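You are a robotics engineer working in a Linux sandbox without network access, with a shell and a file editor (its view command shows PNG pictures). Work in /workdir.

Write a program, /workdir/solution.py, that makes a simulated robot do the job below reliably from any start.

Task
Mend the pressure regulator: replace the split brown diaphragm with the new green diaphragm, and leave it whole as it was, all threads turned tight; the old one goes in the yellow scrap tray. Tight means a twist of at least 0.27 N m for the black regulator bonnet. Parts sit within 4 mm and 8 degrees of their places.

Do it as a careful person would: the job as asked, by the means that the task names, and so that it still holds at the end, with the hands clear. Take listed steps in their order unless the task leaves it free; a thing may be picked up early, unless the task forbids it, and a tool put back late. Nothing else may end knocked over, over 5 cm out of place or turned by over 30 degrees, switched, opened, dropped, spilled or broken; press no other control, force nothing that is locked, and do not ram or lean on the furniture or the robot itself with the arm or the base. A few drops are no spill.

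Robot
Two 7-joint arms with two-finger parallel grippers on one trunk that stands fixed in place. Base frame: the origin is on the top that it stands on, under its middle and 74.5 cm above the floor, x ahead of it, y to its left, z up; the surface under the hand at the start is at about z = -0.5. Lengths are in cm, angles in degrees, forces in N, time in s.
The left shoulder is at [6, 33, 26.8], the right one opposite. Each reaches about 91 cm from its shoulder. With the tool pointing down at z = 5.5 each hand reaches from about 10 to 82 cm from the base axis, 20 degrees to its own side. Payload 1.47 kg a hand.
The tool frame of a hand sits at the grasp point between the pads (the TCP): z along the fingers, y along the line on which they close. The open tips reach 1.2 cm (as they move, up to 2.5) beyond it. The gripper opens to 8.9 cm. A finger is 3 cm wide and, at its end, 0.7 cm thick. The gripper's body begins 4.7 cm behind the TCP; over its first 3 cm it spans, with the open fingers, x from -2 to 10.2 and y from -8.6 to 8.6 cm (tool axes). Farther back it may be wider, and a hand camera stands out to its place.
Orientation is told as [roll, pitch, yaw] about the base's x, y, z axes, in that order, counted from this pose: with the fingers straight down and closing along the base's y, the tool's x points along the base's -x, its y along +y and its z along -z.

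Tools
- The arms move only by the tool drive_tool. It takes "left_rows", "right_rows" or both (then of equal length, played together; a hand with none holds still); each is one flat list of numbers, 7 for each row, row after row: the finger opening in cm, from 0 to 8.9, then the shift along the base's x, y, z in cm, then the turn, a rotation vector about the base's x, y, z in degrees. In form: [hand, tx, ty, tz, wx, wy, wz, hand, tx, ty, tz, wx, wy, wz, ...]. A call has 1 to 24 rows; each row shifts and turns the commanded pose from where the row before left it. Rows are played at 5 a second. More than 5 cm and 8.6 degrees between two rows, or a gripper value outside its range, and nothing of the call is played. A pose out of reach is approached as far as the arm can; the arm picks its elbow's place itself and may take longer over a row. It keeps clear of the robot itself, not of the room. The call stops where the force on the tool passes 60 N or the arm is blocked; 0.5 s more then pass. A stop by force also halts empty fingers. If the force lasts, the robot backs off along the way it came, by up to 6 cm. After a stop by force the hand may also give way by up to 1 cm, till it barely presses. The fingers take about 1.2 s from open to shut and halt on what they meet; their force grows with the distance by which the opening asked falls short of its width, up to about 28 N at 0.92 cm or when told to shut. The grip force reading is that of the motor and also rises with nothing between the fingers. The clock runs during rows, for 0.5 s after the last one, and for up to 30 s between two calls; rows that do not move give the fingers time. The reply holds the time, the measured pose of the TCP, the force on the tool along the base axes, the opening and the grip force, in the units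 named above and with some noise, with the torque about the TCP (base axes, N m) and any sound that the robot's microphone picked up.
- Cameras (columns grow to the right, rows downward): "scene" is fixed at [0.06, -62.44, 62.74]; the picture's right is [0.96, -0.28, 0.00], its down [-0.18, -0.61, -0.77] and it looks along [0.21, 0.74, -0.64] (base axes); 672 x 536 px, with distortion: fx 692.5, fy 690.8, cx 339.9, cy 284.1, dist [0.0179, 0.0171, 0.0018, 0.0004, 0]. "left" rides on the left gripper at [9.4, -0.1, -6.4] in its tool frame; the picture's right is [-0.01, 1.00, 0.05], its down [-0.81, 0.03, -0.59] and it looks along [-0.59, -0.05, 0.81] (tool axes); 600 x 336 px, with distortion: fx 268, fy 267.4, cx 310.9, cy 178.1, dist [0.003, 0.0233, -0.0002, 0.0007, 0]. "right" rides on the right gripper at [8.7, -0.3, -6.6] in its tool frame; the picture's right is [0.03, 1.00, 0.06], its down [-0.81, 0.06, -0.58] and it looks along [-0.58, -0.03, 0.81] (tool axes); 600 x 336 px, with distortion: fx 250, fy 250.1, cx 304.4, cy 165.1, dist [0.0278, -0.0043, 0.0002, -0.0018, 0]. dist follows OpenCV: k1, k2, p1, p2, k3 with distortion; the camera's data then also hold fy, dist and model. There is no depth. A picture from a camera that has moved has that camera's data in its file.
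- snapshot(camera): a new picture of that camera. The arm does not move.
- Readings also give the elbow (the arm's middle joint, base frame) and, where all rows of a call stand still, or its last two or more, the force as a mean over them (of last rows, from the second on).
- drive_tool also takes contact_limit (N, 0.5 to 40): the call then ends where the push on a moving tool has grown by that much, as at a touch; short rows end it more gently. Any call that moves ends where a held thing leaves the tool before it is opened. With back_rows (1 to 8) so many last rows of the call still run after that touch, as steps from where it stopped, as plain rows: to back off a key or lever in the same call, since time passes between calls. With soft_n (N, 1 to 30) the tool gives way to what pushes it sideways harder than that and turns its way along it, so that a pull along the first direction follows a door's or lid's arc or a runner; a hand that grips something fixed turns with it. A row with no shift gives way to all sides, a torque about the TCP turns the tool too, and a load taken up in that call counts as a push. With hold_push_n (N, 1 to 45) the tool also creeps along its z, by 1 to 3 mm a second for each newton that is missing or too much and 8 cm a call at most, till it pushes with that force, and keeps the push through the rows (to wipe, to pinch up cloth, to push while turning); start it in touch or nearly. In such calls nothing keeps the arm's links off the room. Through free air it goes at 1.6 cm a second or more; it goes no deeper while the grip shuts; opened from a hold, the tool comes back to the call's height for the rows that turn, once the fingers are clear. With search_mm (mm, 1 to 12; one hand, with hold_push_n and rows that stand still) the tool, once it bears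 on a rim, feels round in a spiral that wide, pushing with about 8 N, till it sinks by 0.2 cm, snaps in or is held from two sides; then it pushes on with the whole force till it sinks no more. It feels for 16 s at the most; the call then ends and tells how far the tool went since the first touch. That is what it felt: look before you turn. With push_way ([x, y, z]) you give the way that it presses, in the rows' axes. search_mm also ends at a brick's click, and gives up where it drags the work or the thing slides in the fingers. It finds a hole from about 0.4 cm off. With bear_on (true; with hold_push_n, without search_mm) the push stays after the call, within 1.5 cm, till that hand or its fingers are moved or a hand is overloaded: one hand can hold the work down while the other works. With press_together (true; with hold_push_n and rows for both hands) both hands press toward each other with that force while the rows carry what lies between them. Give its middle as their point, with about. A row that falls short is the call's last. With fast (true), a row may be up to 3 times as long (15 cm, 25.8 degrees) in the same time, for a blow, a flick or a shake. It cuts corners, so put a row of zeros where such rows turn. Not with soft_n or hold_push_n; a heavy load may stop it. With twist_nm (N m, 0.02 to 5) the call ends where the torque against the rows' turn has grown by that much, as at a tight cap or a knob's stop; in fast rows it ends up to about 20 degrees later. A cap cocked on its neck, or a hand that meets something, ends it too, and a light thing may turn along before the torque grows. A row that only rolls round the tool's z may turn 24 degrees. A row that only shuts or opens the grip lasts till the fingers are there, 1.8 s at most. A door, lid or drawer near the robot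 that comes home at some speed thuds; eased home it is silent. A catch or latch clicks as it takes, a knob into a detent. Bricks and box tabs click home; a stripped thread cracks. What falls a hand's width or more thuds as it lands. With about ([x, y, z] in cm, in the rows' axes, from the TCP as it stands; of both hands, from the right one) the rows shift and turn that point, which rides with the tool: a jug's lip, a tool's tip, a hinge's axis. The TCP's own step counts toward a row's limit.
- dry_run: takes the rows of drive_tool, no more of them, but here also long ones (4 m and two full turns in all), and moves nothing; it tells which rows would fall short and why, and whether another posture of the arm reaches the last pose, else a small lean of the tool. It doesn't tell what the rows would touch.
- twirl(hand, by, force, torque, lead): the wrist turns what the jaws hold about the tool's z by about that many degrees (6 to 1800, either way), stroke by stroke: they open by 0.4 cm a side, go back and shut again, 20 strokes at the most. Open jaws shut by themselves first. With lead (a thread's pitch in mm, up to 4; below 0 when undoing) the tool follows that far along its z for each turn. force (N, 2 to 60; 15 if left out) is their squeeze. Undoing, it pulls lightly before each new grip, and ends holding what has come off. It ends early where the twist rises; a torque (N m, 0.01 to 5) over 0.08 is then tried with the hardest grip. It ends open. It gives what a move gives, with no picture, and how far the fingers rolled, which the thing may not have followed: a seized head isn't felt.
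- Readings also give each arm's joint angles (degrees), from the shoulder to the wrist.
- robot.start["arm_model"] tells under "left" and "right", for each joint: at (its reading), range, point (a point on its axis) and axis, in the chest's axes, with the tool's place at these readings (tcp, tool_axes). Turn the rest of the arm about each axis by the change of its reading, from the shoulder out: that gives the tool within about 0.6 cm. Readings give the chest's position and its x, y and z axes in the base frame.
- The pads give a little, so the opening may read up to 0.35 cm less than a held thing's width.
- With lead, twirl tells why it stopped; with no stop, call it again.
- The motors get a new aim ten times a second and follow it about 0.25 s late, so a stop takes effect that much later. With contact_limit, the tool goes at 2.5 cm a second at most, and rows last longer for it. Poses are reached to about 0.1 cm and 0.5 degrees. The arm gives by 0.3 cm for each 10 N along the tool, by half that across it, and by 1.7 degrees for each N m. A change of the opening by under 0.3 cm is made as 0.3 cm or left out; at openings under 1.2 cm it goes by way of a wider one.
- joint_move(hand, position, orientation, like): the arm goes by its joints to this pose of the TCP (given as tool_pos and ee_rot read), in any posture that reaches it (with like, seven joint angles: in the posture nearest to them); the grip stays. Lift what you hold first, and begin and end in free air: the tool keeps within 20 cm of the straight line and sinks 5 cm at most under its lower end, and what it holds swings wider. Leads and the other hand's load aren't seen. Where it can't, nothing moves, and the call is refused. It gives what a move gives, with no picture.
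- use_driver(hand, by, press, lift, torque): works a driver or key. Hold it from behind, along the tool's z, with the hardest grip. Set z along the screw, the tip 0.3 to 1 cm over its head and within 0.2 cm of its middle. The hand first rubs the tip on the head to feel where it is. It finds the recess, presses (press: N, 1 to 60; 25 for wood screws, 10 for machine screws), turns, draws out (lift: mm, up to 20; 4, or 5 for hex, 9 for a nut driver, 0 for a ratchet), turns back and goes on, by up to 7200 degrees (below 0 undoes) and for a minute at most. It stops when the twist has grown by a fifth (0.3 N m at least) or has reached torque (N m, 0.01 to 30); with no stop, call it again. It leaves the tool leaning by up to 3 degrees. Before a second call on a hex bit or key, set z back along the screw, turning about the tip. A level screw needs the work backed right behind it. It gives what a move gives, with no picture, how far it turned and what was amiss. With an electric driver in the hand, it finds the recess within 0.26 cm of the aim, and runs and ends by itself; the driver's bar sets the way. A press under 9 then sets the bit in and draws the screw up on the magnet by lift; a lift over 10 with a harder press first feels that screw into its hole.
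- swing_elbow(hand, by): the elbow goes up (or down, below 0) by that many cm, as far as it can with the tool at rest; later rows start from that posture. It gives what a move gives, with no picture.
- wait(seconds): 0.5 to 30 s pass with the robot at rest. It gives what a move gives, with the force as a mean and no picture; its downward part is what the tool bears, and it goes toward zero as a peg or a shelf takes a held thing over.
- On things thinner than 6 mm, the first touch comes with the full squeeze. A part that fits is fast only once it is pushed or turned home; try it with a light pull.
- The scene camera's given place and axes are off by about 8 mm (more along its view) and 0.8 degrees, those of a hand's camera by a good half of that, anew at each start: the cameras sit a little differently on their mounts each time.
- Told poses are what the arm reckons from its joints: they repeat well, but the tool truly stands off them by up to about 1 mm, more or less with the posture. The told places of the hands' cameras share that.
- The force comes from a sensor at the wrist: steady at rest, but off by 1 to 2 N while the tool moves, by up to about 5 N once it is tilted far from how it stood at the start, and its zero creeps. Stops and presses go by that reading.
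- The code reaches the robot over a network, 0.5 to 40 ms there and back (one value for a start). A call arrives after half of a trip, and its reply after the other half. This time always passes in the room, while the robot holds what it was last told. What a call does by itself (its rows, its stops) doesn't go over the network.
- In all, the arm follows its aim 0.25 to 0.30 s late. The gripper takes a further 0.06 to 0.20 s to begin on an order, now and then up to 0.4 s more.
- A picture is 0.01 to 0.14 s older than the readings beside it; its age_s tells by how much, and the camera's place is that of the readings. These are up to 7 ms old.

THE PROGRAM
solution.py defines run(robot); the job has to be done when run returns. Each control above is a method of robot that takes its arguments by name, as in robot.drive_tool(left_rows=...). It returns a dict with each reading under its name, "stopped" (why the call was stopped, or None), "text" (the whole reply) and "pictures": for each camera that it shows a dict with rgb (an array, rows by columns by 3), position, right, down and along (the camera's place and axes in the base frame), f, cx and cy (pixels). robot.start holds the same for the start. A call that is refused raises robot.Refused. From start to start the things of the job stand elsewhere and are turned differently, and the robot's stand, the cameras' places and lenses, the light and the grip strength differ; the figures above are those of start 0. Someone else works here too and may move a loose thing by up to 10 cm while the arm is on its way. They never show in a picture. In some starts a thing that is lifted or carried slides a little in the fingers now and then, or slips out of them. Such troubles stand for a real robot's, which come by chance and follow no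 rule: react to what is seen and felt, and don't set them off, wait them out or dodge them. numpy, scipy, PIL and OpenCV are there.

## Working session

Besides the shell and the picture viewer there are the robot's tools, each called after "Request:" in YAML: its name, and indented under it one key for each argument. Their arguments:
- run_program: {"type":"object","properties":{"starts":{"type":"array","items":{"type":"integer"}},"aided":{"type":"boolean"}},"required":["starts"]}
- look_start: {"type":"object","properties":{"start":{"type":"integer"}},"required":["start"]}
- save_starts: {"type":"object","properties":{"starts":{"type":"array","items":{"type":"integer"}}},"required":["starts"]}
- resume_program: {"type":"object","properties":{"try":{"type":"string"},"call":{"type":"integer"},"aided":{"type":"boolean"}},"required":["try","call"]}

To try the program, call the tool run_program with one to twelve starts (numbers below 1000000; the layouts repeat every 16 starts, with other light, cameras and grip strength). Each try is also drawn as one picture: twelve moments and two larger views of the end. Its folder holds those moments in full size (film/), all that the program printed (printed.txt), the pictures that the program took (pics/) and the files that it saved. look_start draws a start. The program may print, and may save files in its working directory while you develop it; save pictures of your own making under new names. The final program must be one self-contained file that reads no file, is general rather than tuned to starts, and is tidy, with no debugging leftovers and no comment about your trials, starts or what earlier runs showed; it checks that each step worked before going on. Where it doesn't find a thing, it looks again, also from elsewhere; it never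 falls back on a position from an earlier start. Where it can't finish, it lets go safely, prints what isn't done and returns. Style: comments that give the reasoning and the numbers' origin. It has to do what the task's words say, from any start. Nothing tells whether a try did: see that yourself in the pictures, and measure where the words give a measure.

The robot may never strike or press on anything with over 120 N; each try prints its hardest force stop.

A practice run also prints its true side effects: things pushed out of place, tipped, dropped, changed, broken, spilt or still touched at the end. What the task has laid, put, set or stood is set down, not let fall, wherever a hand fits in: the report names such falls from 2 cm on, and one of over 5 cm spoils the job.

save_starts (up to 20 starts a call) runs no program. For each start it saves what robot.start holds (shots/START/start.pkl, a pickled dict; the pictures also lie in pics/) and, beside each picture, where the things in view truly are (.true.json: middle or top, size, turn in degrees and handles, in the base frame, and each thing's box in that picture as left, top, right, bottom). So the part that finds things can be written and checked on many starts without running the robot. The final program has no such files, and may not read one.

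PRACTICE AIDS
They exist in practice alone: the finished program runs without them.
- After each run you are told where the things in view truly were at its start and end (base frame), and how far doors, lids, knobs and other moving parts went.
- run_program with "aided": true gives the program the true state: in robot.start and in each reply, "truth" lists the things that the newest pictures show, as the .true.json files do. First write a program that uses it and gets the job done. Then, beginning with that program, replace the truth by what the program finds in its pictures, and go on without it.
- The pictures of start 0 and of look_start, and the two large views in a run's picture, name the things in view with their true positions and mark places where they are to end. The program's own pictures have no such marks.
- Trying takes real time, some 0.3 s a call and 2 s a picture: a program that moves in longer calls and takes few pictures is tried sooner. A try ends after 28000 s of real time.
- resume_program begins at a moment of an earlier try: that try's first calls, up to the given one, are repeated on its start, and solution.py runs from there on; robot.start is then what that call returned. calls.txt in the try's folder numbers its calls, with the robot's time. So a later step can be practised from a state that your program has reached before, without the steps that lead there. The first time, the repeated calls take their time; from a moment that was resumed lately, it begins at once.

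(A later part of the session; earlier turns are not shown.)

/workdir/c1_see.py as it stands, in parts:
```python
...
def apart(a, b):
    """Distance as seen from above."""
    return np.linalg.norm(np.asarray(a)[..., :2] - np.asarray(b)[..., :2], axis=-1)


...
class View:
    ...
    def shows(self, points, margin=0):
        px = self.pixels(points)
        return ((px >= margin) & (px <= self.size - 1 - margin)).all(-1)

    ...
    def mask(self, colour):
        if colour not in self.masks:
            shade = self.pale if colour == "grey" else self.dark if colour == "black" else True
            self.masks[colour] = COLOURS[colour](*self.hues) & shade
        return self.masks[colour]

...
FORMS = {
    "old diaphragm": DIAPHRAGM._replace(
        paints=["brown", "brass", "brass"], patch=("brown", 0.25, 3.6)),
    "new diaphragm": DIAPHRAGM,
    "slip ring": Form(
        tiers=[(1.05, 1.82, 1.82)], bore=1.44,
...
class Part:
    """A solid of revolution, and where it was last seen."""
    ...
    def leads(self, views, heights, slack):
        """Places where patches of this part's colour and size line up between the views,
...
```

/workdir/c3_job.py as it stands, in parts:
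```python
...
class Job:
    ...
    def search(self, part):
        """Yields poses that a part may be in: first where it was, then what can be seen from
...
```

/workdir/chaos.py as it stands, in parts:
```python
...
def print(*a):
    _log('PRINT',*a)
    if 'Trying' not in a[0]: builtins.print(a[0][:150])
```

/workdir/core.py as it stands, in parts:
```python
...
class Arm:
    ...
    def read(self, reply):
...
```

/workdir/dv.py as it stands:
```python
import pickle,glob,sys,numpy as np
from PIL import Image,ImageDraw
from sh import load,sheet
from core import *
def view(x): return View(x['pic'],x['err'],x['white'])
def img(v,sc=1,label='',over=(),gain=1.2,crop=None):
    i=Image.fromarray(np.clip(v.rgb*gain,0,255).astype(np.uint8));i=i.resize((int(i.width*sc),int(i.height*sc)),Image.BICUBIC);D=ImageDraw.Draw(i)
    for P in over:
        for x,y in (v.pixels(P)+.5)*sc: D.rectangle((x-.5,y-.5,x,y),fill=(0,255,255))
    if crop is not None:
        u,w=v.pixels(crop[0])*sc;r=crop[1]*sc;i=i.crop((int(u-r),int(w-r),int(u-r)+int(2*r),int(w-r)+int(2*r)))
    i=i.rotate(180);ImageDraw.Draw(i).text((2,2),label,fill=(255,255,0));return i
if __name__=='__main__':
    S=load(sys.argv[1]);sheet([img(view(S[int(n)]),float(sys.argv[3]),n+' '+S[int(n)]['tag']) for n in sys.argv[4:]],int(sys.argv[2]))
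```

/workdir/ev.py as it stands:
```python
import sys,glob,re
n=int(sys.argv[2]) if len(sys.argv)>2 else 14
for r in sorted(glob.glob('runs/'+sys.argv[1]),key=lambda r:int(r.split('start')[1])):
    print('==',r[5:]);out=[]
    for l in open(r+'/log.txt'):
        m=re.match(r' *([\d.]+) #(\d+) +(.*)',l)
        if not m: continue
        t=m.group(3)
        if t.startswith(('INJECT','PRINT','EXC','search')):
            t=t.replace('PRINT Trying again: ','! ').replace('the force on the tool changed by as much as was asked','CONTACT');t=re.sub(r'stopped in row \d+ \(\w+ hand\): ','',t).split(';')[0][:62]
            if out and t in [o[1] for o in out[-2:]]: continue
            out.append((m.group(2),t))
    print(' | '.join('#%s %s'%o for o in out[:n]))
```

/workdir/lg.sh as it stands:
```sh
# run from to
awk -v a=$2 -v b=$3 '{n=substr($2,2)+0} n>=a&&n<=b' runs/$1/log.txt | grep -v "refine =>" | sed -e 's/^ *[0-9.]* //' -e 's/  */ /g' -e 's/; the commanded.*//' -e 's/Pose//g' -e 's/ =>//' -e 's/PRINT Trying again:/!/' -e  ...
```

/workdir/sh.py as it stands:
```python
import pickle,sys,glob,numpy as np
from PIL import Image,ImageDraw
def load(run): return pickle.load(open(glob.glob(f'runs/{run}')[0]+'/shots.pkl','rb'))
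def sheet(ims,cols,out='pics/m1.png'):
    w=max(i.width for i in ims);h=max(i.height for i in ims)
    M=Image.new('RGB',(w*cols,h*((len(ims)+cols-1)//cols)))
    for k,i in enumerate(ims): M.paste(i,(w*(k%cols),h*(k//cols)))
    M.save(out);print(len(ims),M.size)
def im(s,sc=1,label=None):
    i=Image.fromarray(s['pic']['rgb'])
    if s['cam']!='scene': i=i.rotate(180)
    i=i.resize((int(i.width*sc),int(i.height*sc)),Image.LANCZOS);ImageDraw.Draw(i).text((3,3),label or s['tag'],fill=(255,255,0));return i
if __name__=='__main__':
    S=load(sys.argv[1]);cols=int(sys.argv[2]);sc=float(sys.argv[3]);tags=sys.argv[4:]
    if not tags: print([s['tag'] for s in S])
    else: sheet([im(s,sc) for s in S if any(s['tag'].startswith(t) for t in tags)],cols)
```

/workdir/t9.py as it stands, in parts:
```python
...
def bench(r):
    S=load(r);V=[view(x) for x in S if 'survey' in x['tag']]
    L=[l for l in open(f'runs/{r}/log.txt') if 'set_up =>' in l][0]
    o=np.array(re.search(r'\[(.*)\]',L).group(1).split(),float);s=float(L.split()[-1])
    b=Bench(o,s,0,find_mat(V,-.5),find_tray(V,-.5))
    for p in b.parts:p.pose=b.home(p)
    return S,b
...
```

Request:
run_program:
  starts: [49,50,53,54,59,58,60,62,63]
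  aided: true

```text
start 49: the program ran to its end; ended at 1240 s after 1221 calls; force stops 0; side effects: none; picture: runs/028_start49/film.png
truly, at the start (base frame, cm): new green diaphragm middle [26.2, -14.2, -0.1], turned 40.0 degrees; black regulator bonnet middle [20.8, 14.4, 7.9], turned -86.0 degrees; red adjusting cap middle [20.8, 14.4, 11.6], turned -86.0 degrees; yellow scrap tray top [17.3, -2.1, -0.5], turned -81.0 degrees; regulator leaflet middle [44.1, 16.4, 12.8], turned -86.0 degrees
truly, at the end (base frame, cm): new green diaphragm middle [20.8, 14.5, 5.4], turned 117.0 degrees; white slip ring middle [30.9, 0.2, -0.4], turned 164.0 degrees; yellow range spring middle [29.9, 10.9, 0.9], turned -99.0 degrees; brass spring seat middle [23.8, 3.1, 0.2], turned 156.0 degrees; thrust bearing middle [23.8, 3.1, 0.1], turned 157.0 degrees; black regulator bonnet middle [26.4, 0.6, 3.0], turned -106.0 degrees; red adjusting cap middle [26.4, 0.6, 6.7], turned -106.0 degrees; split brown diaphragm middle [17.4, -2.2, 0.3], turned -60.0 degrees
Stopped: stopped in row 4 (right hand): the held thing left the tool; the commanded pose is now the measured one. Not in place or not tight: slip ring

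start 50: the program ran to its end; ended at 1391 s after 1186 calls; force stops 0; side effects: none; picture: runs/028_start50/film.png
truly, at the start (base frame, cm): new green diaphragm middle [49.8, -16.7, 0.4], turned 175.0 degrees; black regulator bonnet middle [26.3, 11.0, 8.8], turned -83.0 degrees; red adjusting cap middle [26.3, 11.0, 12.8], turned -83.0 degrees; yellow scrap tray top [12.3, 2.9, 0.0], turned 82.0 degrees; regulator leaflet middle [50.9, 9.4, 13.0], turned -83.0 degrees; red hose plug middle [26.0, 49.7, 0.3], turned -83.0 degrees
truly, at the end (base frame, cm): black regulator bonnet middle [26.3, 11.0, 8.8], turned 138.0 degrees; red adjusting cap middle [26.3, 11.0, 12.8], turned 138.0 degrees; split brown diaphragm middle [11.5, 2.4, 0.8], turned -38.0 degrees; yellow scrap tray top [12.3, 2.9, 0.0], turned 82.0 degrees
The regulator is mended and the old diaphragm is in the tray.

start 53: the program ran to its end; ended at 971 s after 830 calls; force stops 0; side effects: none; picture: runs/028_start53/film.png
truly, at the start (base frame, cm): new green diaphragm middle [23.0, -13.9, 0.8], turned 166.0 degrees; black regulator bonnet middle [26.0, 17.9, 8.9], turned -86.0 degrees; red adjusting cap middle [26.0, 17.9, 12.7], turned -86.0 degrees; yellow scrap tray top [23.8, -3.7, 0.4], turned -68.0 degrees; regulator leaflet middle [49.6, 23.9, 12.9], turned -88.0 degrees; yellow scrap tray middle [23.8, -3.7, 1.0], turned -68.0 degrees; red hose plug middle [24.5, 60.1, 0.7], turned -100.0 degrees; red hose plug middle [26.5, 65.8, 0.7], turned -111.0 degrees
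truly, at the end (base frame, cm): new green diaphragm middle [25.9, 17.9, 6.4], turned 12.0 degrees; black regulator bonnet middle [26.0, 17.9, 8.9], turned -97.0 degrees; red adjusting cap middle [26.0, 17.9, 12.7], turned -97.0 degrees; split brown diaphragm middle [23.9, -3.6, 1.2], turned -96.0 degrees; yellow scrap tray top [23.8, -3.6, 0.4], turned -68.0 degrees
The regulator is mended and the old diaphragm is in the tray.

start 54: the program ran to its end; ended at 959 s after 837 calls; force stops 0; side effects: none; picture: runs/028_start54/film.png
truly, at the start (base frame, cm): new green diaphragm middle [52.7, -46.4, 0.0], turned -131.0 degrees; black regulator bonnet middle [37.0, -14.5, 7.7], turned -92.0 degrees; red adjusting cap middle [37.0, -14.5, 11.4], turned -92.0 degrees; yellow scrap tray top [37.0, -33.1, -0.4], turned -5.0 degrees; regulator leaflet middle [61.5, -9.5, 13.3], turned -92.0 degrees; yellow scrap tray middle [37.0, -33.1, 0.4], turned -5.0 degrees; red hose plug middle [41.9, 22.7, -0.1], turned -115.0 degrees
truly, at the end (base frame, cm): black regulator bonnet middle [37.0, -14.5, 7.7], turned 98.0 degrees; red adjusting cap middle [37.0, -14.5, 11.4], turned 98.0 degrees; split brown diaphragm middle [37.0, -33.2, 0.4], turned -26.0 degrees; yellow scrap tray top [37.0, -33.1, -0.4], turned -5.0 degrees; yellow scrap tray middle [37.0, -33.1, 0.4], turned -5.0 degrees
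The regulator is mended and the old diaphragm is in the tray.

start 59: the program ran to its end; ended at 1790 s after 1571 calls; force stops 0; side effects: none; picture: runs/028_start59/film.png
truly, at the start (base frame, cm): new green diaphragm middle [39.1, -25.8, 0.4], turned 118.0 degrees; black regulator bonnet middle [29.6, -29.7, 8.3], turned -94.0 degrees; red adjusting cap middle [29.6, -29.7, 12.1], turned -94.0 degrees; yellow scrap tray top [26.4, -47.8, -0.1], turned -172.0 degrees; regulator leaflet middle [53.7, -25.4, 12.9], turned -92.0 degrees; yellow scrap tray middle [26.4, -47.8, 0.6], turned -172.0 degrees; red hose plug middle [28.5, 8.4, 0.3], turned -97.0 degrees; red hose plug middle [27.3, 20.5, 0.3], turned -69.0 degrees; yellow hose plug middle [34.0, 24.6, 0.3], turned -94.0 degrees
truly, at the end (base frame, cm): new green diaphragm middle [29.7, -29.7, 5.9], turned 113.0 degrees; white slip ring middle [29.7, -29.8, 5.9], turned 51.0 degrees; yellow range spring middle [29.7, -29.8, 7.2], turned -95.0 degrees; brass spring seat middle [21.3, 1.5, 0.6], turned 38.0 degrees; black regulator bonnet middle [36.0, -12.9, 3.5], turned 79.0 degrees; red adjusting cap middle [36.0, -12.9, 7.2], turned 79.0 degrees; split brown diaphragm middle [26.5, -47.9, 0.7], turned -137.0 degrees; yellow scrap tray top [26.5, -47.8, -0.1], turned -172.0 degrees; regulator leaflet middle [53.7, -25.4, 12.9], turned -92.0 degrees; yellow scrap tray middle [26.5, -47.8, 0.6], turned -172.0 degrees
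Stopped: the spring seat was not found. Not in place or not tight: spring seat, bonnet.

start 58: the program ran to its end; ended at 933 s after 854 calls; force stops 0; side effects: none; picture: runs/028_start58/film.png
truly, at the start (base frame, cm): new green diaphragm middle [22.0, -10.4, 0.7], turned -105.0 degrees; black regulator bonnet middle [30.7, 14.1, 8.3], turned -97.0 degrees; red adjusting cap middle [30.7, 14.1, 11.9], turned -97.0 degrees; yellow scrap tray top [34.2, -7.4, 0.4], turned -84.0 degrees; regulator leaflet middle [53.7, 11.0, 13.2], turned -99.0 degrees; yellow scrap tray middle [34.2, -7.4, 1.0], turned -84.0 degrees
truly, at the end (base frame, cm): new green diaphragm middle [30.7, 14.2, 6.0], turned -117.0 degrees; black regulator bonnet middle [30.7, 14.1, 8.3], turned 97.0 degrees; red adjusting cap middle [30.7, 14.1, 11.9], turned 97.0 degrees; split brown diaphragm middle [34.4, -7.4, 1.1], turned -117.0 degrees; yellow scrap tray top [34.2, -7.4, 0.4], turned -84.0 degrees
The regulator is mended and the old diaphragm is in the tray.

start 60: the program ran to its end; ended at 1593 s after 1339 calls; force stops 0; side effects: none; picture: runs/028_start60/film.png
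truly, at the start (base frame, cm): new green diaphragm middle [43.8, -24.9, 0.2], turned 60.0 degrees; black regulator bonnet middle [35.8, -23.6, 8.2], turned -89.0 degrees; red adjusting cap middle [35.8, -23.6, 12.0], turned -89.0 degrees; yellow scrap tray top [37.8, -42.5, -0.3], turned -76.0 degrees; yellow scrap tray middle [37.8, -42.5, 0.4], turned -76.0 degrees; regulator leaflet middle [59.7, -25.4, 12.7], turned -88.0 degrees; red hose plug middle [32.8, 18.7, 0.1], turned -93.0 degrees; red hose plug middle [32.9, 24.0, 0.1], turned -96.0 degrees
truly, at the end (base frame, cm): new green diaphragm middle [43.8, -24.9, 0.2], turned 60.0 degrees; white slip ring middle [34.1, -3.0, -0.1], turned -29.0 degrees; yellow range spring middle [22.0, -12.9, 1.1], turned -55.0 degrees; brass spring seat middle [38.0, -9.0, 1.2], turned -70.0 degrees; thrust bearing middle [38.0, -9.0, 1.2], turned -70.0 degrees; black regulator bonnet middle [20.1, -5.0, 3.3], turned 89.0 degrees; red adjusting cap middle [20.1, -5.0, 7.1], turned 89.0 degrees; split brown diaphragm middle [38.0, -42.4, 0.5], turned -123.0 degrees; yellow scrap tray top [37.8, -42.5, -0.3], turned -76.0 degrees; yellow scrap tray middle [37.8, -42.5, 0.4], turned -76.0 degrees; regulator leaflet middle [59.7, -25.4, 12.7], turned -88.0 degrees
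Stopped: the old diaphragm was not found. Not in place or not tight: new diaphragm, slip ring, spring, spring seat, bonnet.

start 62: the program ran to its end; ended at 3314 s after 3032 calls; force stops 2, the hardest at 99 N; side effects: none; picture: runs/028_start62/film.png
truly, at the start (base frame, cm): new green diaphragm middle [43.2, -12.3, 0.6], turned 53.0 degrees; black regulator bonnet middle [22.2, 9.9, 8.5], turned -93.0 degrees; red adjusting cap middle [22.2, 9.9, 12.2], turned -93.0 degrees; yellow scrap tray top [21.9, -7.6, 0.2], turned 78.0 degrees; regulator leaflet middle [48.0, 15.3, 13.9], turned -92.0 degrees; yellow scrap tray middle [21.9, -7.6, 0.9], turned 78.0 degrees; red hose plug middle [20.7, 50.4, 0.5], turned -118.0 degrees
truly, at the end (base frame, cm): new green diaphragm middle [22.2, 9.9, 6.1], turned -57.0 degrees; white slip ring middle [54.1, -16.0, 1.7], turned 142.0 degrees; yellow range spring middle [35.9, 27.3, 1.5], turned -96.0 degrees; brass spring seat middle [30.0, -0.9, 1.6], turned -109.0 degrees; thrust bearing middle [30.0, -0.9, 1.6], turned -109.0 degrees; black regulator bonnet middle [33.1, 11.1, 3.7], turned -12.0 degrees; red adjusting cap middle [33.1, 11.1, 7.4], turned -12.0 degrees; split brown diaphragm middle [22.1, -7.6, 1.0], turned -101.0 degrees; yellow scrap tray top [21.9, -7.6, 0.2], turned 78.0 degrees
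Stopped: stopped in row 12 (right hand): the force on the tool changed by as much as was asked; the commanded pose now lies on the row's line, as far

start 63: the program ran to its end; ended at 1602 s after 1352 calls; force stops 0; side effects: none; picture: runs/028_start63/film.png
truly, at the start (base frame, cm): new green diaphragm middle [30.1, 20.5, 0.1], turned -178.0 degrees; black regulator bonnet middle [31.3, 0.2, 8.3], turned -89.0 degrees; red adjusting cap middle [31.3, 0.2, 12.2], turned -89.0 degrees; yellow scrap tray top [30.8, -23.4, -0.4], turned -47.0 degrees; yellow scrap tray middle [30.8, -23.4, 0.3], turned -47.0 degrees; regulator leaflet middle [55.3, -0.6, 12.1], turned -88.0 degrees; red hose plug middle [33.2, 38.4, 0.0], turned -92.0 degrees; red air hose middle [22.9, 42.5, -0.4]; red hose plug middle [31.3, 50.0, 0.0], turned -66.0 degrees
truly, at the end (base frame, cm): new green diaphragm middle [31.3, 0.2, 5.8], turned 112.0 degrees; white slip ring middle [31.3, 0.2, 5.8], turned -83.0 degrees; yellow range spring middle [31.2, 0.2, 7.1], turned -90.0 degrees; black regulator bonnet middle [17.3, -6.3, 1.5], turned -77.0 degrees; red adjusting cap middle [13.5, -7.0, 0.9], turned -77.0 degrees; split brown diaphragm middle [30.9, -23.5, 0.5], turned 137.0 degrees; yellow scrap tray top [30.9, -23.4, -0.4], turned -47.0 degrees; yellow scrap tray middle [30.9, -23.4, 0.3], turned -47.0 degrees
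Stopped: stopped in row 2 (right hand): the force on the tool changed by as much as was asked; the commanded pose now lies on the row's line, as far a
```

```bash
cd /workdir; for s in 49 59 60 62 63; do python ev.py 028_start$s 13 | sed -e 's/Pose//g' -e 's/  */ /g' -e 's/#[0-9]* ! drop [a-z ]* |//g' -e 's/ t0 h[-0-9]*//g'; done; echo; sh lg.sh 028_start60 280 480 130 | grep -E "locate <old" | head -8; echo; grep -B3 -E "> stopped.*(60|force)" runs/028_start62/log.txt | sed 's/  */ /g' | cut -c1-220 | head -10
```

```text
== 028_start49
#208 INJECT <spring seat> ([23.23 7.26 10.14]) |  #344 INJECT <slip ring> ([24.41 3.8 9.48]) |  #675 INJECT <new diaphragm> ([ 26.31 -14.17 9.52]) |  #800 ! the held thing left the tool | #845 ! the slip ring has moved | #1216 PRINT Stopped: the held thing left the tool
== 028_start59
#366 INJECT <slip ring> ([ 24.01 -17.61 9.96]) |  #545 ! the slip ring does not go in | #680 INJECT <spring seat> ([ 29.71 -29.69 10.64]) |  #821 ! the spring seat was not found | #958 INJECT <bonnet> ([ 22.04 -13.02 6.5 ]) |  #1147 ! the spring seat was not found | #1567 PRINT Stopped: the spring seat was not found. Not in place or 
== 028_start60
#126 INJECT <bonnet> ([28.76 -8.7 13.76]) |  #416 ! the old diaphragm was not found | #1335 PRINT Stopped: the old diaphragm was not found. Not in place o
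== 028_start62
#306 INJECT <old diaphragm> ([22.12 -7.56 4.27]) |  #436 INJECT <new diaphragm> ([-10.03 -15.03 22.13]) |  #602 INJECT <slip ring> ([23.52 6.48 10.15]) |  #917 ! CONTACT | #1842 ! the slip ring was not found | #2100 ! the arm fell short | #2558 INJECT <bonnet> ([31.96 6.65 10.13]) |  #3021 PRINT Stopped: CONTACT
== 028_start63
#148 ! the held thing left the tool | #194 INJECT <bonnet> ([25.33 -3.9 13.82]) |  #402 INJECT <old diaphragm> ([31.22 0.11 9.87]) |  #520 ! the held thing left the tool | #581 INJECT <new diaphragm> ([33.49 10.79 9.84]) |  #806 ! CONTACT | #900 ! the hand cannot get at the spring seat | #957 ! the held thing left the tool | #961 INJECT <spring seat> ([20.82 -3.73 8.5 ] t49 h14) | #961 ! drop spring seat

#289 locate <old diaphragm> (0.72 ([ 37.98 -42.36 0.13] t180 h64)) (V43 V44) true [ 38. -42.4 0.5] -0.30 0
#428 locate <old diaphragm> (0.72 ([ 37.95 -42.39 0.03] t180 h56)) (V64 V65) true [ 38. -42.4 0.5] -0.30 0

2256.3 #2078 fit_any_way_up => <slip ring> (0.30 Pose([20.27 9.18 3.88] t84 h-163)) (V221 V220)
2256.3 #2078 fit_any_way_up => <slip ring> (0.19 Pose([21.18 10.07 6.43] t63 h176)) (V221 V219)
2256.3 #2078 fit_any_way_up => <slip ring> (0.50 Pose([ 3.43 -25.71 1.79] t49 h-66)) (V219 V220)
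2284.9 #2092 > stopped (right hand): the force on the tool passed its limit at 90 N (the readings are from after the stop); the commanded pose is now the measured one
--
2288.0 #2093 swing_to => left St([33.97 32.99 39.95] y35 p-0) [ -0. -36. 0. 120. -0. 96. -145.]
2288.0 #2093 inspect => <slip ring> impossible
2292.8 #2097 swing_to => left St([-11.23 57.56 60.05] y-145 p-0) [-118. -8. -6. 57. -1. 130. -89.]
2294.0 #2098 > stopped (right hand): the force on the tool passed its limit at 99 N (the readings are from after the stop); the commanded pose is now the measured one
```

```bash
cd /workdir && sh lg.sh 028_start62 395 470 190 | head -12; echo; sh lg.sh 028_start62 2080 2125 190 | head -12; grep -h "swing_to" runs/028_start62/log.txt | sed 's/  */ /g' | cut -c1-120 | sed -n '1,40p' | awk '/right/' | tail -9; sed -n '2079,2100p' runs/028_start62/calls.txt | tr '\n' ';'
```

```text
#404 check_hold <new diaphragm> N 23.80 ([-0.28 -0. -3.23] t15 h0) ([ -9.98 -14.98 4.58] t0 h72) true [-10. -14.9 5.4] 4.60 0
#406 touch True St([-10.24 -15.66 2.99] y72 p-15) goal [-10.18 -15.54 -0.16] F [0.1 0. 0.5] gap 1.12 J [130. -20. 7. 178. -37. 19. -80.]
#419 locate <new diaphragm> (0.74 ([-10.06 -15.01 -0.18] t0 h0)) (V63 V64) true [-10. -15. 0.6] -0.20 0
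#420 put_on <new diaphragm>
#421 best_grasp (St([-10.06 -15.01 2.93] y12 p0) 1.14 2.74 (0.26) ([ 0. 0. -3.11] t0 h0) -0.00 True)
#433 take <new diaphragm> gap 1.15 N 22.00 w 1.14 F [0. 0.1 0.2] [133. -18. -1. 175. -1. 22. -60.]
#436 INJECT <new diaphragm> ([-10.03 -15.03 22.13] t0 h12)
#436 ! drop new diaphragm
#448 locate <new diaphragm> (0.70 ([-10.85 -17.29 1.28] t137 h53)) (V67 V68) true [-10.8 -17.3 1.1] -0.40 137
#449 put_on <new diaphragm>
#450 best_grasp (St([-10.62 -16.99 2.56] y233 p-12) 3.81 5.41 (3.26) ([ 0.11 0. -1.33] t125 h180) 66.00 False)
#462 touch False St([-10.63 -16.93 2.54] y-127 p-12) goal [-10.62 -16.99 2.56] F [ 0. -0.2 -0.1] gap 5.47 J [124. -16. 9. 173. 32. 28. 50.]

#2092 > stopped (right hand): the force on the tool passed its limit at 90 N (the readings are from after the stop)
#2092 swing_to right St([ 48.18 -29.13 36.73] y-82 p26) [-111. 18. 114. 103. 9. 88. -94.]
#2093 swing_to left St([33.97 32.99 39.95] y35 p-0) [ -0. -36. 0. 120. -0. 96. -145.]
#2093 inspect <slip ring> impossible
#2097 swing_to left St([-11.23 57.56 60.05] y-145 p-0) [-118. -8. -6. 57. -1. 130. -89.]
#2098 > stopped (right hand): the force on the tool passed its limit at 99 N (the readings are from after the stop)
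#2098 swing_to right St([ 48.58 -29.1 36.89] y-79 p21) [-113. 23. 120. 106. 2. 83. -92.]
#2100 ! the arm fell short
1049.7 #900 swing_to => right St([-11.29 -57.55 59.94] y145 p0) [-119. -8. -5. 57. -1. 130. -89.]
1061.4 #907 swing_to => right St([ 33.97 -32.99 39.95] y-35 p-0) [ 0. -36. -0. 120. -0. 95. -145.]
1254.3 #1095 swing_to => right St([-11.16 -57.61 60.02] y145 p0) [-117. -7. -6. 57. -1. 131. -89.]
1268.2 #1103 swing_to => right St([ 34.07 -32.99 40. ] y-35 p-0) [ 0. -36. 0. 120. -0. 95. -145.]
1338.6 #1166 swing_to => right St([-11.28 -57.56 59.94] y145 p0) [-117. -8. -6. 57. -1. 130. -89.]
1350.3 #1172 swing_to => right St([ 34.02 -32.95 39.96] y-35 p-0) [ 0. -36. 0. 120. -0. 96. -145.]
1355.0 #1176 swing_to => right St([-11.23 -57.55 59.94] y145 p0) [-121. -8. -3. 57. -0. 130. -89.]
1366.1 #1182 swing_to => right St([ 33.98 -32.96 39.97] y-35 p0) [ 0. -36. -0. 120. -0. 96. -145.]
1401.6 #1213 swing_to => right St([-11.28 -57.55 60. ] y145 p0) [-117. -8. -6. 57. -1. 130. -89.]
2079 2262.4 s drive_tool;2080 2263.3 s swing_elbow;2081 2264.1 s swing_elbow;2082 2265.0 s swing_elbow;2083 2270.3 s drive_tool;2084 2273.7 s drive_tool;2085 2274.5 s swing_elbow;2086 2275.3 s swing_elbow;2087 2279.3 s drive_tool;2088 2280.9 s swing_elbow;2089 2281.7 s drive_tool;2090 2282.4 s drive_tool;2091 2284.9 s joint_move;2092 2288.0 s joint_move;2093 2288.1 s dry_run;2094 2288.9 s drive_tool;2095 2289.6 s drive_tool;2096 2292.8 s joint_move;2097 2294.0 s joint_move;2098 2294.1 s dry_run;2099 2295.9 s drive_tool;2100 2296.6 s drive_tool;
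```

```bash
cd /workdir && python - <<'EOF'
import glob,re,numpy as np,pickle
s=pickle.load(open('shots/0/start.pkl','rb'));print([j['range'] for j in s['arm_model']['right']['joints']] if 'joints' in s['arm_model']['right'] else s['arm_model']['right'].keys())
for r in sorted(glob.glob('runs/02[2-8]*')):
    try: L=open(r+'/log.txt').read().split('\n')
    except: continue
    J=[(l.split()[1],np.array(re.findall(r'\[([^\[]*)\]$',l)[0].split(),float)) for l in L if re.search(r' (take|touch) =>',l)]
    b=[(n,j) for n,j in J if abs(j[2])>90 or abs(j[4])>110]
    if b: print(r,len(b),len(J),b[0],b[-1])
EOF
sh lg.sh 028_start49 770 905 175 | grep -E "locate <slip|best_g|take <" | head -9; echo; sh lg.sh 028_start59 680 830 130 | grep -E "<spring seat" | grep -v imposs | awk '/locate/ || /\(0.[3-9]/' | head -8;  sh lg.sh 028_start59 470 546 175 | grep -E "locate <slip|best_g|take <|check|touch" | head -7
```

```text
dict_keys(['at', 'range', 'point', 'axis', 'slides', 'tcp', 'tool_axes'])
runs/022_start16 1 25 ('#486', array([ 105.,  -59., -120.,  145.,   -8.,   57., -126.])) ('#486', array([ 105.,  -59., -120.,  145.,   -8.,   57., -126.]))
runs/022_start18 21 24 ('#216', array([ -71.,  -15.,  134.,  122.,   15.,   48., -130.])) ('#649', array([ -84.,  -13.,  148.,  122.,    9.,   47., -126.]))
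runs/022_start29 13 34 ('#76', array([ -78.,  -18.,  148.,  116.,   13.,   49., -129.])) ('#1013', array([ -95.,  -22.,  141.,  131.,   24.,   34., -137.]))
runs/026_start32 1 22 ('#529', array([ 134.,  -33., -140.,  144.,   28.,   62., -155.])) ('#529', array([ 134.,  -33., -140.,  144.,   28.,   62., -155.]))
runs/027_start52 9 31 ('#774', array([  81.,  -38., -131.,  144.,   20.,   60., -148.])) ('#1005', array([ 150.,   25., -131.,  153.,   25.,   47., -139.]))
runs/027_start53 1 91 ('#626', array([  78.,   12.,   -7.,  147.,  130.,   30., -156.])) ('#626', array([  78.,   12.,   -7.,  147.,  130.,   30., -156.]))
runs/027_start61 2 29 ('#502', array([ 129., -103.,  -91.,  181.,  -90.,  103.,  -74.])) ('#694', array([ 149.,  -44., -131.,  138.,   20.,   58., -144.]))
runs/028_start53 2 27 ('#425', array([ 90., -60., -98., 174., -85.,  35., -18.])) ('#426', array([ 90., -60., -98., 174., -85.,  35., -18.]))
runs/028_start62 5 25 ('#477', array([ 135.,  -34., -140.,  143.,   30.,   61., -155.])) ('#2548', array([ -92.,  -30.,  151.,  109.,   20.,   46., -133.]))
#771 locate <slip ring> (0.32 ([20.92 9.33 2.37] t90 h-1)) (V99 V100) true [30.9 0.2 -0.4] -0.90 180
#779 locate <slip ring> (0.38 ([20.66 9.21 1.98] t67 h1)) (V101 V102) true [30.9 0.2 -0.4] -0.90 180
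#786 locate <slip ring> (0.54 ([20.91 9.16 1.59] t64 h7)) (V103 V104) true [30.9 0.2 -0.4] -0.90 180
#788 best_grasp (St([21.29 9.19 3.31] y-80 p0) 2.40 4.00 [1.8 1.3 0.8 0.3] ([-0.04 -0.37 -1.72] t64 h87) 0 False)
#796 take <slip ring> gap 2.16 N 15.30 w 2.40 F [-2.8 1.6 -0.3] [ 59. 16. 11. 133. -6. 30. -25.]
#811 locate <slip ring> (0.49 ([21.63 9.54 2.07] t60 h-176)) (V107 V108) true [30.9 0.2 -0.4] -0.90 180
#820 locate <slip ring> (0.51 ([21.69 9.51 2.15] t58 h-178)) (V109 V110) true [30.9 0.2 -0.4] -0.90 180
#837 best_grasp (St([21.48 8.55 3.94] y-80 p0) 2.86 4.46 [2.26 1.76 1.26 0.76 0.26] ([-0.91 0.39 -1.8 ] t58 h-98) 0 False)
#855 locate <slip ring> (0.32 ([21.84 9.69 2.69] t90 h-172)) (V114 V115) true [30.9 0.2 -0.4] -0.90 180

#691 locate <spring seat> (0.38 ([ 29.58 -29.71 5.02] t0 h0)) (V90 V91) true [21.3 1.5 0.6] -1.10 103
#717 fit_any_way_up <spring seat> (0.52 ([ 29.66 -29.77 8.89] t177 h-177)) (V93 V92)
#717 fit_any_way_up <spring seat> (0.47 ([ 26.85 -47.47 1.89] t151 h-115)) (V93 V94)
#744 fit_any_way_up <spring seat> (0.45 ([ 30.31 -29.7 5.89] t20 h-172)) (V98 V97)
#744 fit_any_way_up <spring seat> (0.47 ([ 26.17 -48.83 -0.28] t46 h64)) (V97 V98)
#790 fit_any_way_up <spring seat> (0.36 ([ 30.06 -30.26 4.87] t22 h122)) (V105 V100)
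#790 fit_any_way_up <spring seat> (0.47 ([ 26.67 -48.43 -1.45] t6 h80)) (V104 V105)
#471 touch True St([ 29.58 -29.73 8.43] y-52 p-0) goal [ 29.56 -29.77 7.56] F [0. 0.2 0.3] gap 3.81 J [ 33. -38. -31. 172. -27. 44. -101.]
#477 touch True St([ 29.66 -29.76 8.44] y-52 p-0) goal [ 29.7 -29.73 7.56] F [-0.1 0. 0.5] gap 3.81 J [ 32. -38. -32. 172. -27. 44. -101.]
#483 touch True St([ 29.53 -29.69 8.39] y-52 p-0) goal [ 29.54 -29.71 7.56] F [ 0.1 -0.3 1.1] gap 3.81 J [ 32. -38. -31. 173. -27. 44. -100.]
#489 touch True St([ 29.75 -29.68 8.48] y-52 p-0) goal [ 29.63 -29.64 7.56] F [-0.2 -0.2 0.7] gap 3.81 J [ 33. -37. -31. 172. -27. 44. -101.]
#493 touch True St([ 29.58 -29.75 8.4 ] y-52 p-0) goal [ 29.61 -29.8 7.56] F [ 0.5 -0.4 0.6] gap 3.81 J [ 32. -38. -31. 172. -27. 44. -101.]
#498 touch True St([ 29.74 -29.85 8.48] y-52 p0) goal [ 29.72 -29.85 7.56] F [ 0.1 -0.3 0.3] gap 3.81 J [ 32. -37. -32. 172. -27. 44. -101.]
#504 touch True St([ 29.52 -29.63 8.39] y-52 p0) goal [ 29.53 -29.6 7.56] F [ 0.1 -0.5 0.2] gap 3.81 J [ 33. -38. -31. 172. -27. 44. -101.]
```

```bash
cd /workdir && sh lg.sh 028_start59 420 470 175 | grep -E "locate <slip|best_g|take <|check" | tail -4; echo; sh lg.sh 028_start63 760 1352 165 | grep -E "locate <spring seat|best_g|take <|! |touch|check" | awk 'NR<=8 || NR>40' | head -24; python lastv.py 4 028_start63:"spring seat" 028_start62:"slip ring"; cat lastv.py | head -12
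```

```text
#426 best_grasp (St([22. -8.9 2.57] y-19 p0) 3.86 5.46 (2.88) ([ 0. 0. -2.82] t0 h0) -0.00 True)
#436 take <slip ring> gap 3.81 N 24.10 w 3.86 F [ 0.2 -0.1 0.5] [ 71. -7. -16. 165. -4. 22. -102.]
#441 check_hold <slip ring> N 23.60 ([ 0. 0. -2.82] t0 h0) ([ 29.62 -29.82 9.93] t0 h-52) true [ 29.7 -29.9 10.3] 9.70 180

#762 touch True St([31.28 0.15 10.66] y-7 p0) goal [31.3 0.12 8.99] F [-0.4 0.1 0.1] gap 2.07 J [ 68. 1. -16. 138. 1. 41. -120.]
#766 touch True St([31.13 0.15 9.55] y-8 p0) goal [31.14 0.14 8.99] F [-0.6 0. 0.9] gap 2.07 J [ 68. 2. -15. 139. 1. 39. -121.]
#787 locate <spring seat> (0.31 ([20.2 -4.65 0.36] t73 h33)) (V114 V115) true [21.8 -3.6 1. ] -0.70 81
#796 best_grasp (St([21.12 -2.47 2.31] y113 p15) 3.80 5.40 [3.2 2.7 2.2 1.7 1.2 0.7 0.2] ([-1.08 1.7 -2.3 ] t71 h-86) 15 False)
#806 ! stopped in row 3 (left hand): CONTACT
#828 locate <spring seat> (0.38 ([20.13 -4.72 0.41] t76 h33)) (V117 V118) true [21.8 -3.6 1. ] -0.70 81
#847 best_grasp (St([21.07 -2.51 2.29] y113 p15) 3.82 5.42 [3.22 2.72 2.22 1.72 1.22 0.72 0.22] ([-1.12 1.73 -2.25] t74 h-84) 15 False)
#857 ! stopped in row 2 (left hand): CONTACT
4 (1200, 300)
from dv import *
ims=[]
for a in sys.argv[2:]:
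    r,k=a.split(':');S=load(r)
    for x in [x for x in S if 'inspect:'+k+'/' in x['tag']][-2:]:
        t=x['T'][k];v=view(x);c=np.array(t['centre']);rad=9*v.pixels_per_cm(c)
        ims.append(img(v,150/rad,'%s t%s'%(r[9:],t['tilt']),crop=(c,rad),gain=1.4))
sheet(ims,int(sys.argv[1]))
```

View /workdir/pics/m1.png

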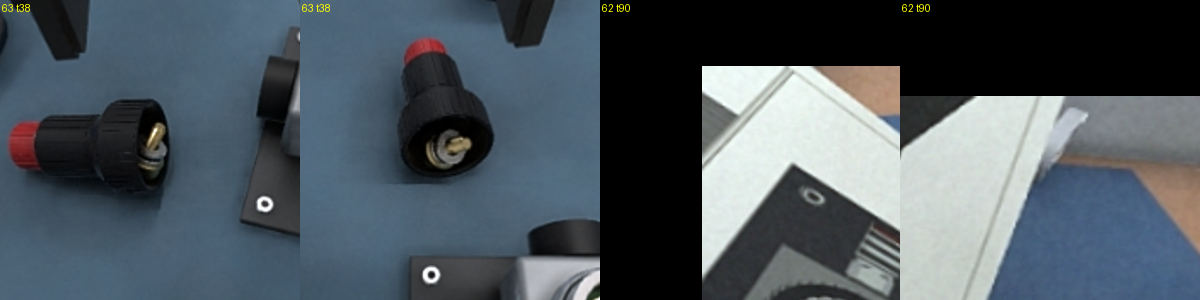

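```bash
cd /workdir && sh lg.sh 028_start63 715 790 165 | grep -v dry | cut -c1-130 | head -14; echo; sh lg.sh 028_start63 950 1352 145 | grep -E "locate <spring seat|best_g|take <|! " | head -14
```

```text
#723 locate <slip ring> (0.62 ([31.19 0.17 5.12] t0 h0)) (V105 V106) true [31.3 0.2 5.8] 5.20 0
#733 locate <spring> (0.78 ([ 34.03 -12.98 -0.8 ] t0 h0)) (V107 V108) true [ 34.1 -13. 1. ] -0.80 0
#734 put_on <spring>
#735 best_grasp (St([ 34.03 -12.98 3.49] y-24 p0) 2.09 3.69 (1.09) ([ 0. 0. -4.29] t0 h0) -0.00 True)
#746 take <spring> gap 2.07 N 24.90 w 2.09 F [-0.3 0.3 0.8] [ 63. 0. -27. 155. 1. 25. -121.]
#750 check_hold <spring> N 25.10 ([ 0. 0. -4.29] t0 h0) ([31.22 0.21 9.86] t0 h-7) true [31.3 0.3 11.7] 9.90 0
#756 touch True St([31.21 0.18 10.63] y-7 p-0) goal [31.22 0.13 8.99] F [-0.4 0.3 0.7] gap 2.07 J [ 68. 1. -16. 138. 0. 41. -120.]
#762 touch True St([31.28 0.15 10.66] y-7 p0) goal [31.3 0.12 8.99] F [-0.4 0.1 0.1] gap 2.07 J [ 68. 1. -16. 138. 1. 41. -120.]
#766 touch True St([31.13 0.15 9.55] y-8 p0) goal [31.14 0.14 8.99] F [-0.6 0. 0.9] gap 2.07 J [ 68. 2. -15. 139. 1. 39. -121.]
#766 lower_home <spring> miss [-0.1 0.02 -0.04]
#777 locate <spring> (0.69 ([31.14 0.2 5.25] t0 h0)) (V112 V113) true [31.2 0.2 7.1] 5.30 0
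#787 locate <spring seat> (0.31 ([20.2 -4.65 0.36] t73 h33)) (V114 V115) true [21.8 -3.6 1. ] -0.70 81
#788 put_on <spring seat>

#954 take <spring seat> gap 0.0 N 22.60 w 2.68 F [-0.1 0.4 0.6] [ 59. 11. 1. 141. 5. 43. 9.]
#957 ! stopped in row 3 (right hand): the held thing left the tool
#961 ! drop spring seat
#987 locate <spring seat> (0.06 ([32.93 16.27 -7.56] t7 h145)) (V135 V136) true [20.6 -5.4 1.4] -0.90 53
#1086 locate <spring seat> (0.28 ([20.73 -4.2 1.6 ] t39 h-138)) (V145 V146) true [20.6 -5.4 1.4] -0.90 53
#1107 locate <spring seat> (0.14 ([22.88 -5.57 -5.98] t16 h-139)) (V147 V148) true [20.6 -5.4 1.4] -0.90 53
#1126 locate <spring seat> (0.17 ([19.92 -6.75 0.01] t49 h63)) (V149 V150) true [20.6 -5.4 1.4] -0.90 53
#1146 locate <spring seat> (0.12 ([21.88 -6.21 -5.48] t0 h0)) (V151 V152) true [20.6 -5.4 1.4] -0.90 53
#1221 locate <spring seat> (0.44 ([19.73 -6.82 -0.24] t49 h64)) (V159 V160) true [20.6 -5.4 1.4] -0.90 53
#1233 best_grasp (St([21.46 -6.9 2.5 ] y-43 p15) 2.90 4.50 [2.3 1.8 1.3 0.8 0.3] ([-0.57 -1.12 -2.99] t55 h118) 15 False)
#1239 ! stopped in row 15 (right hand): CONTACT
#1268 locate <spring seat> (0.11 ([19.61 -5.27 1.62] t0 h0)) (V163 V164) true [20.7 -5.9 1.4] -0.80 38
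#1318 locate <spring seat> (0.13 ([21.11 -6.04 0.28] t0 h0)) (V169 V170) true [20.7 -5.9 1.4] -0.80 38
#1327 locate <spring seat> (0.42 ([20.09 -5.64 -0.13] t23 h3)) (V171 V172) true [20.7 -5.9 1.4] -0.80 38
```

```bash
cd /workdir && cat > t19.py <<'EOF'
from dv import *
r,name=sys.argv[1:3];ns=list(range(int(sys.argv[3]),int(sys.argv[4])+1))
S=load(r);B=pickle.load(open(f'runs/{r}/bench.pkl','rb'));p=Part(name,FORMS[name],B['scale']);V=[view(S[n]) for n in ns]
c=np.array(S[-1]['T'][name]['centre']);print(c,[S[n]['tag'][-22:] for n in ns[:1]],[bool(v.shows(c,10)) for v in V])
L=p.leads(V,B['origin'][2]+np.arange(.5,13),1)
print(len(L),[(i,round(float(a),1),b.round(1)) for i,(a,b) in enumerate(L) if apart(b,c)<3])
print(' '.join('%.1f%s'%(a,b.round().astype(int)) for a,b in L[:25]))
ims=[]
for n,v in zip(ns,V):
    if v.shows(c,10):
        ims.append(img(v,4,str(n),crop=(c,25)));v.rgb=np.float32(v.mask(p.colour))[...,None].repeat(3,2)*200;ims.append(img(v,4,str(n),crop=(c,25)))
sheet(ims,6)
EOF
python t19.py 028_start59 "spring seat" 100 105
```

```text
[21.3  1.5  0.6] ['find:spring seat/look'] [True, True, True, True, False, False]
14 []
3.7[ 30 -30   7] 2.8[ 50 -20  10] 1.9[ 27 -48   0] 1.3[ 65 -23  12] 1.2[ 61 -25   9] 1.0[ 64 -16   3] 1.0[ 65 -15   4] 1.0[ 89 -38   0] 1.0[ 75 -39   0] 1.0[ 60 -16   0] 1.0[ 63 -31   0] 1.0[59 -7  0] 1.0[ 73 -59   0] 1.0[ 81 -40   1]
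8 (1200, 400)
```

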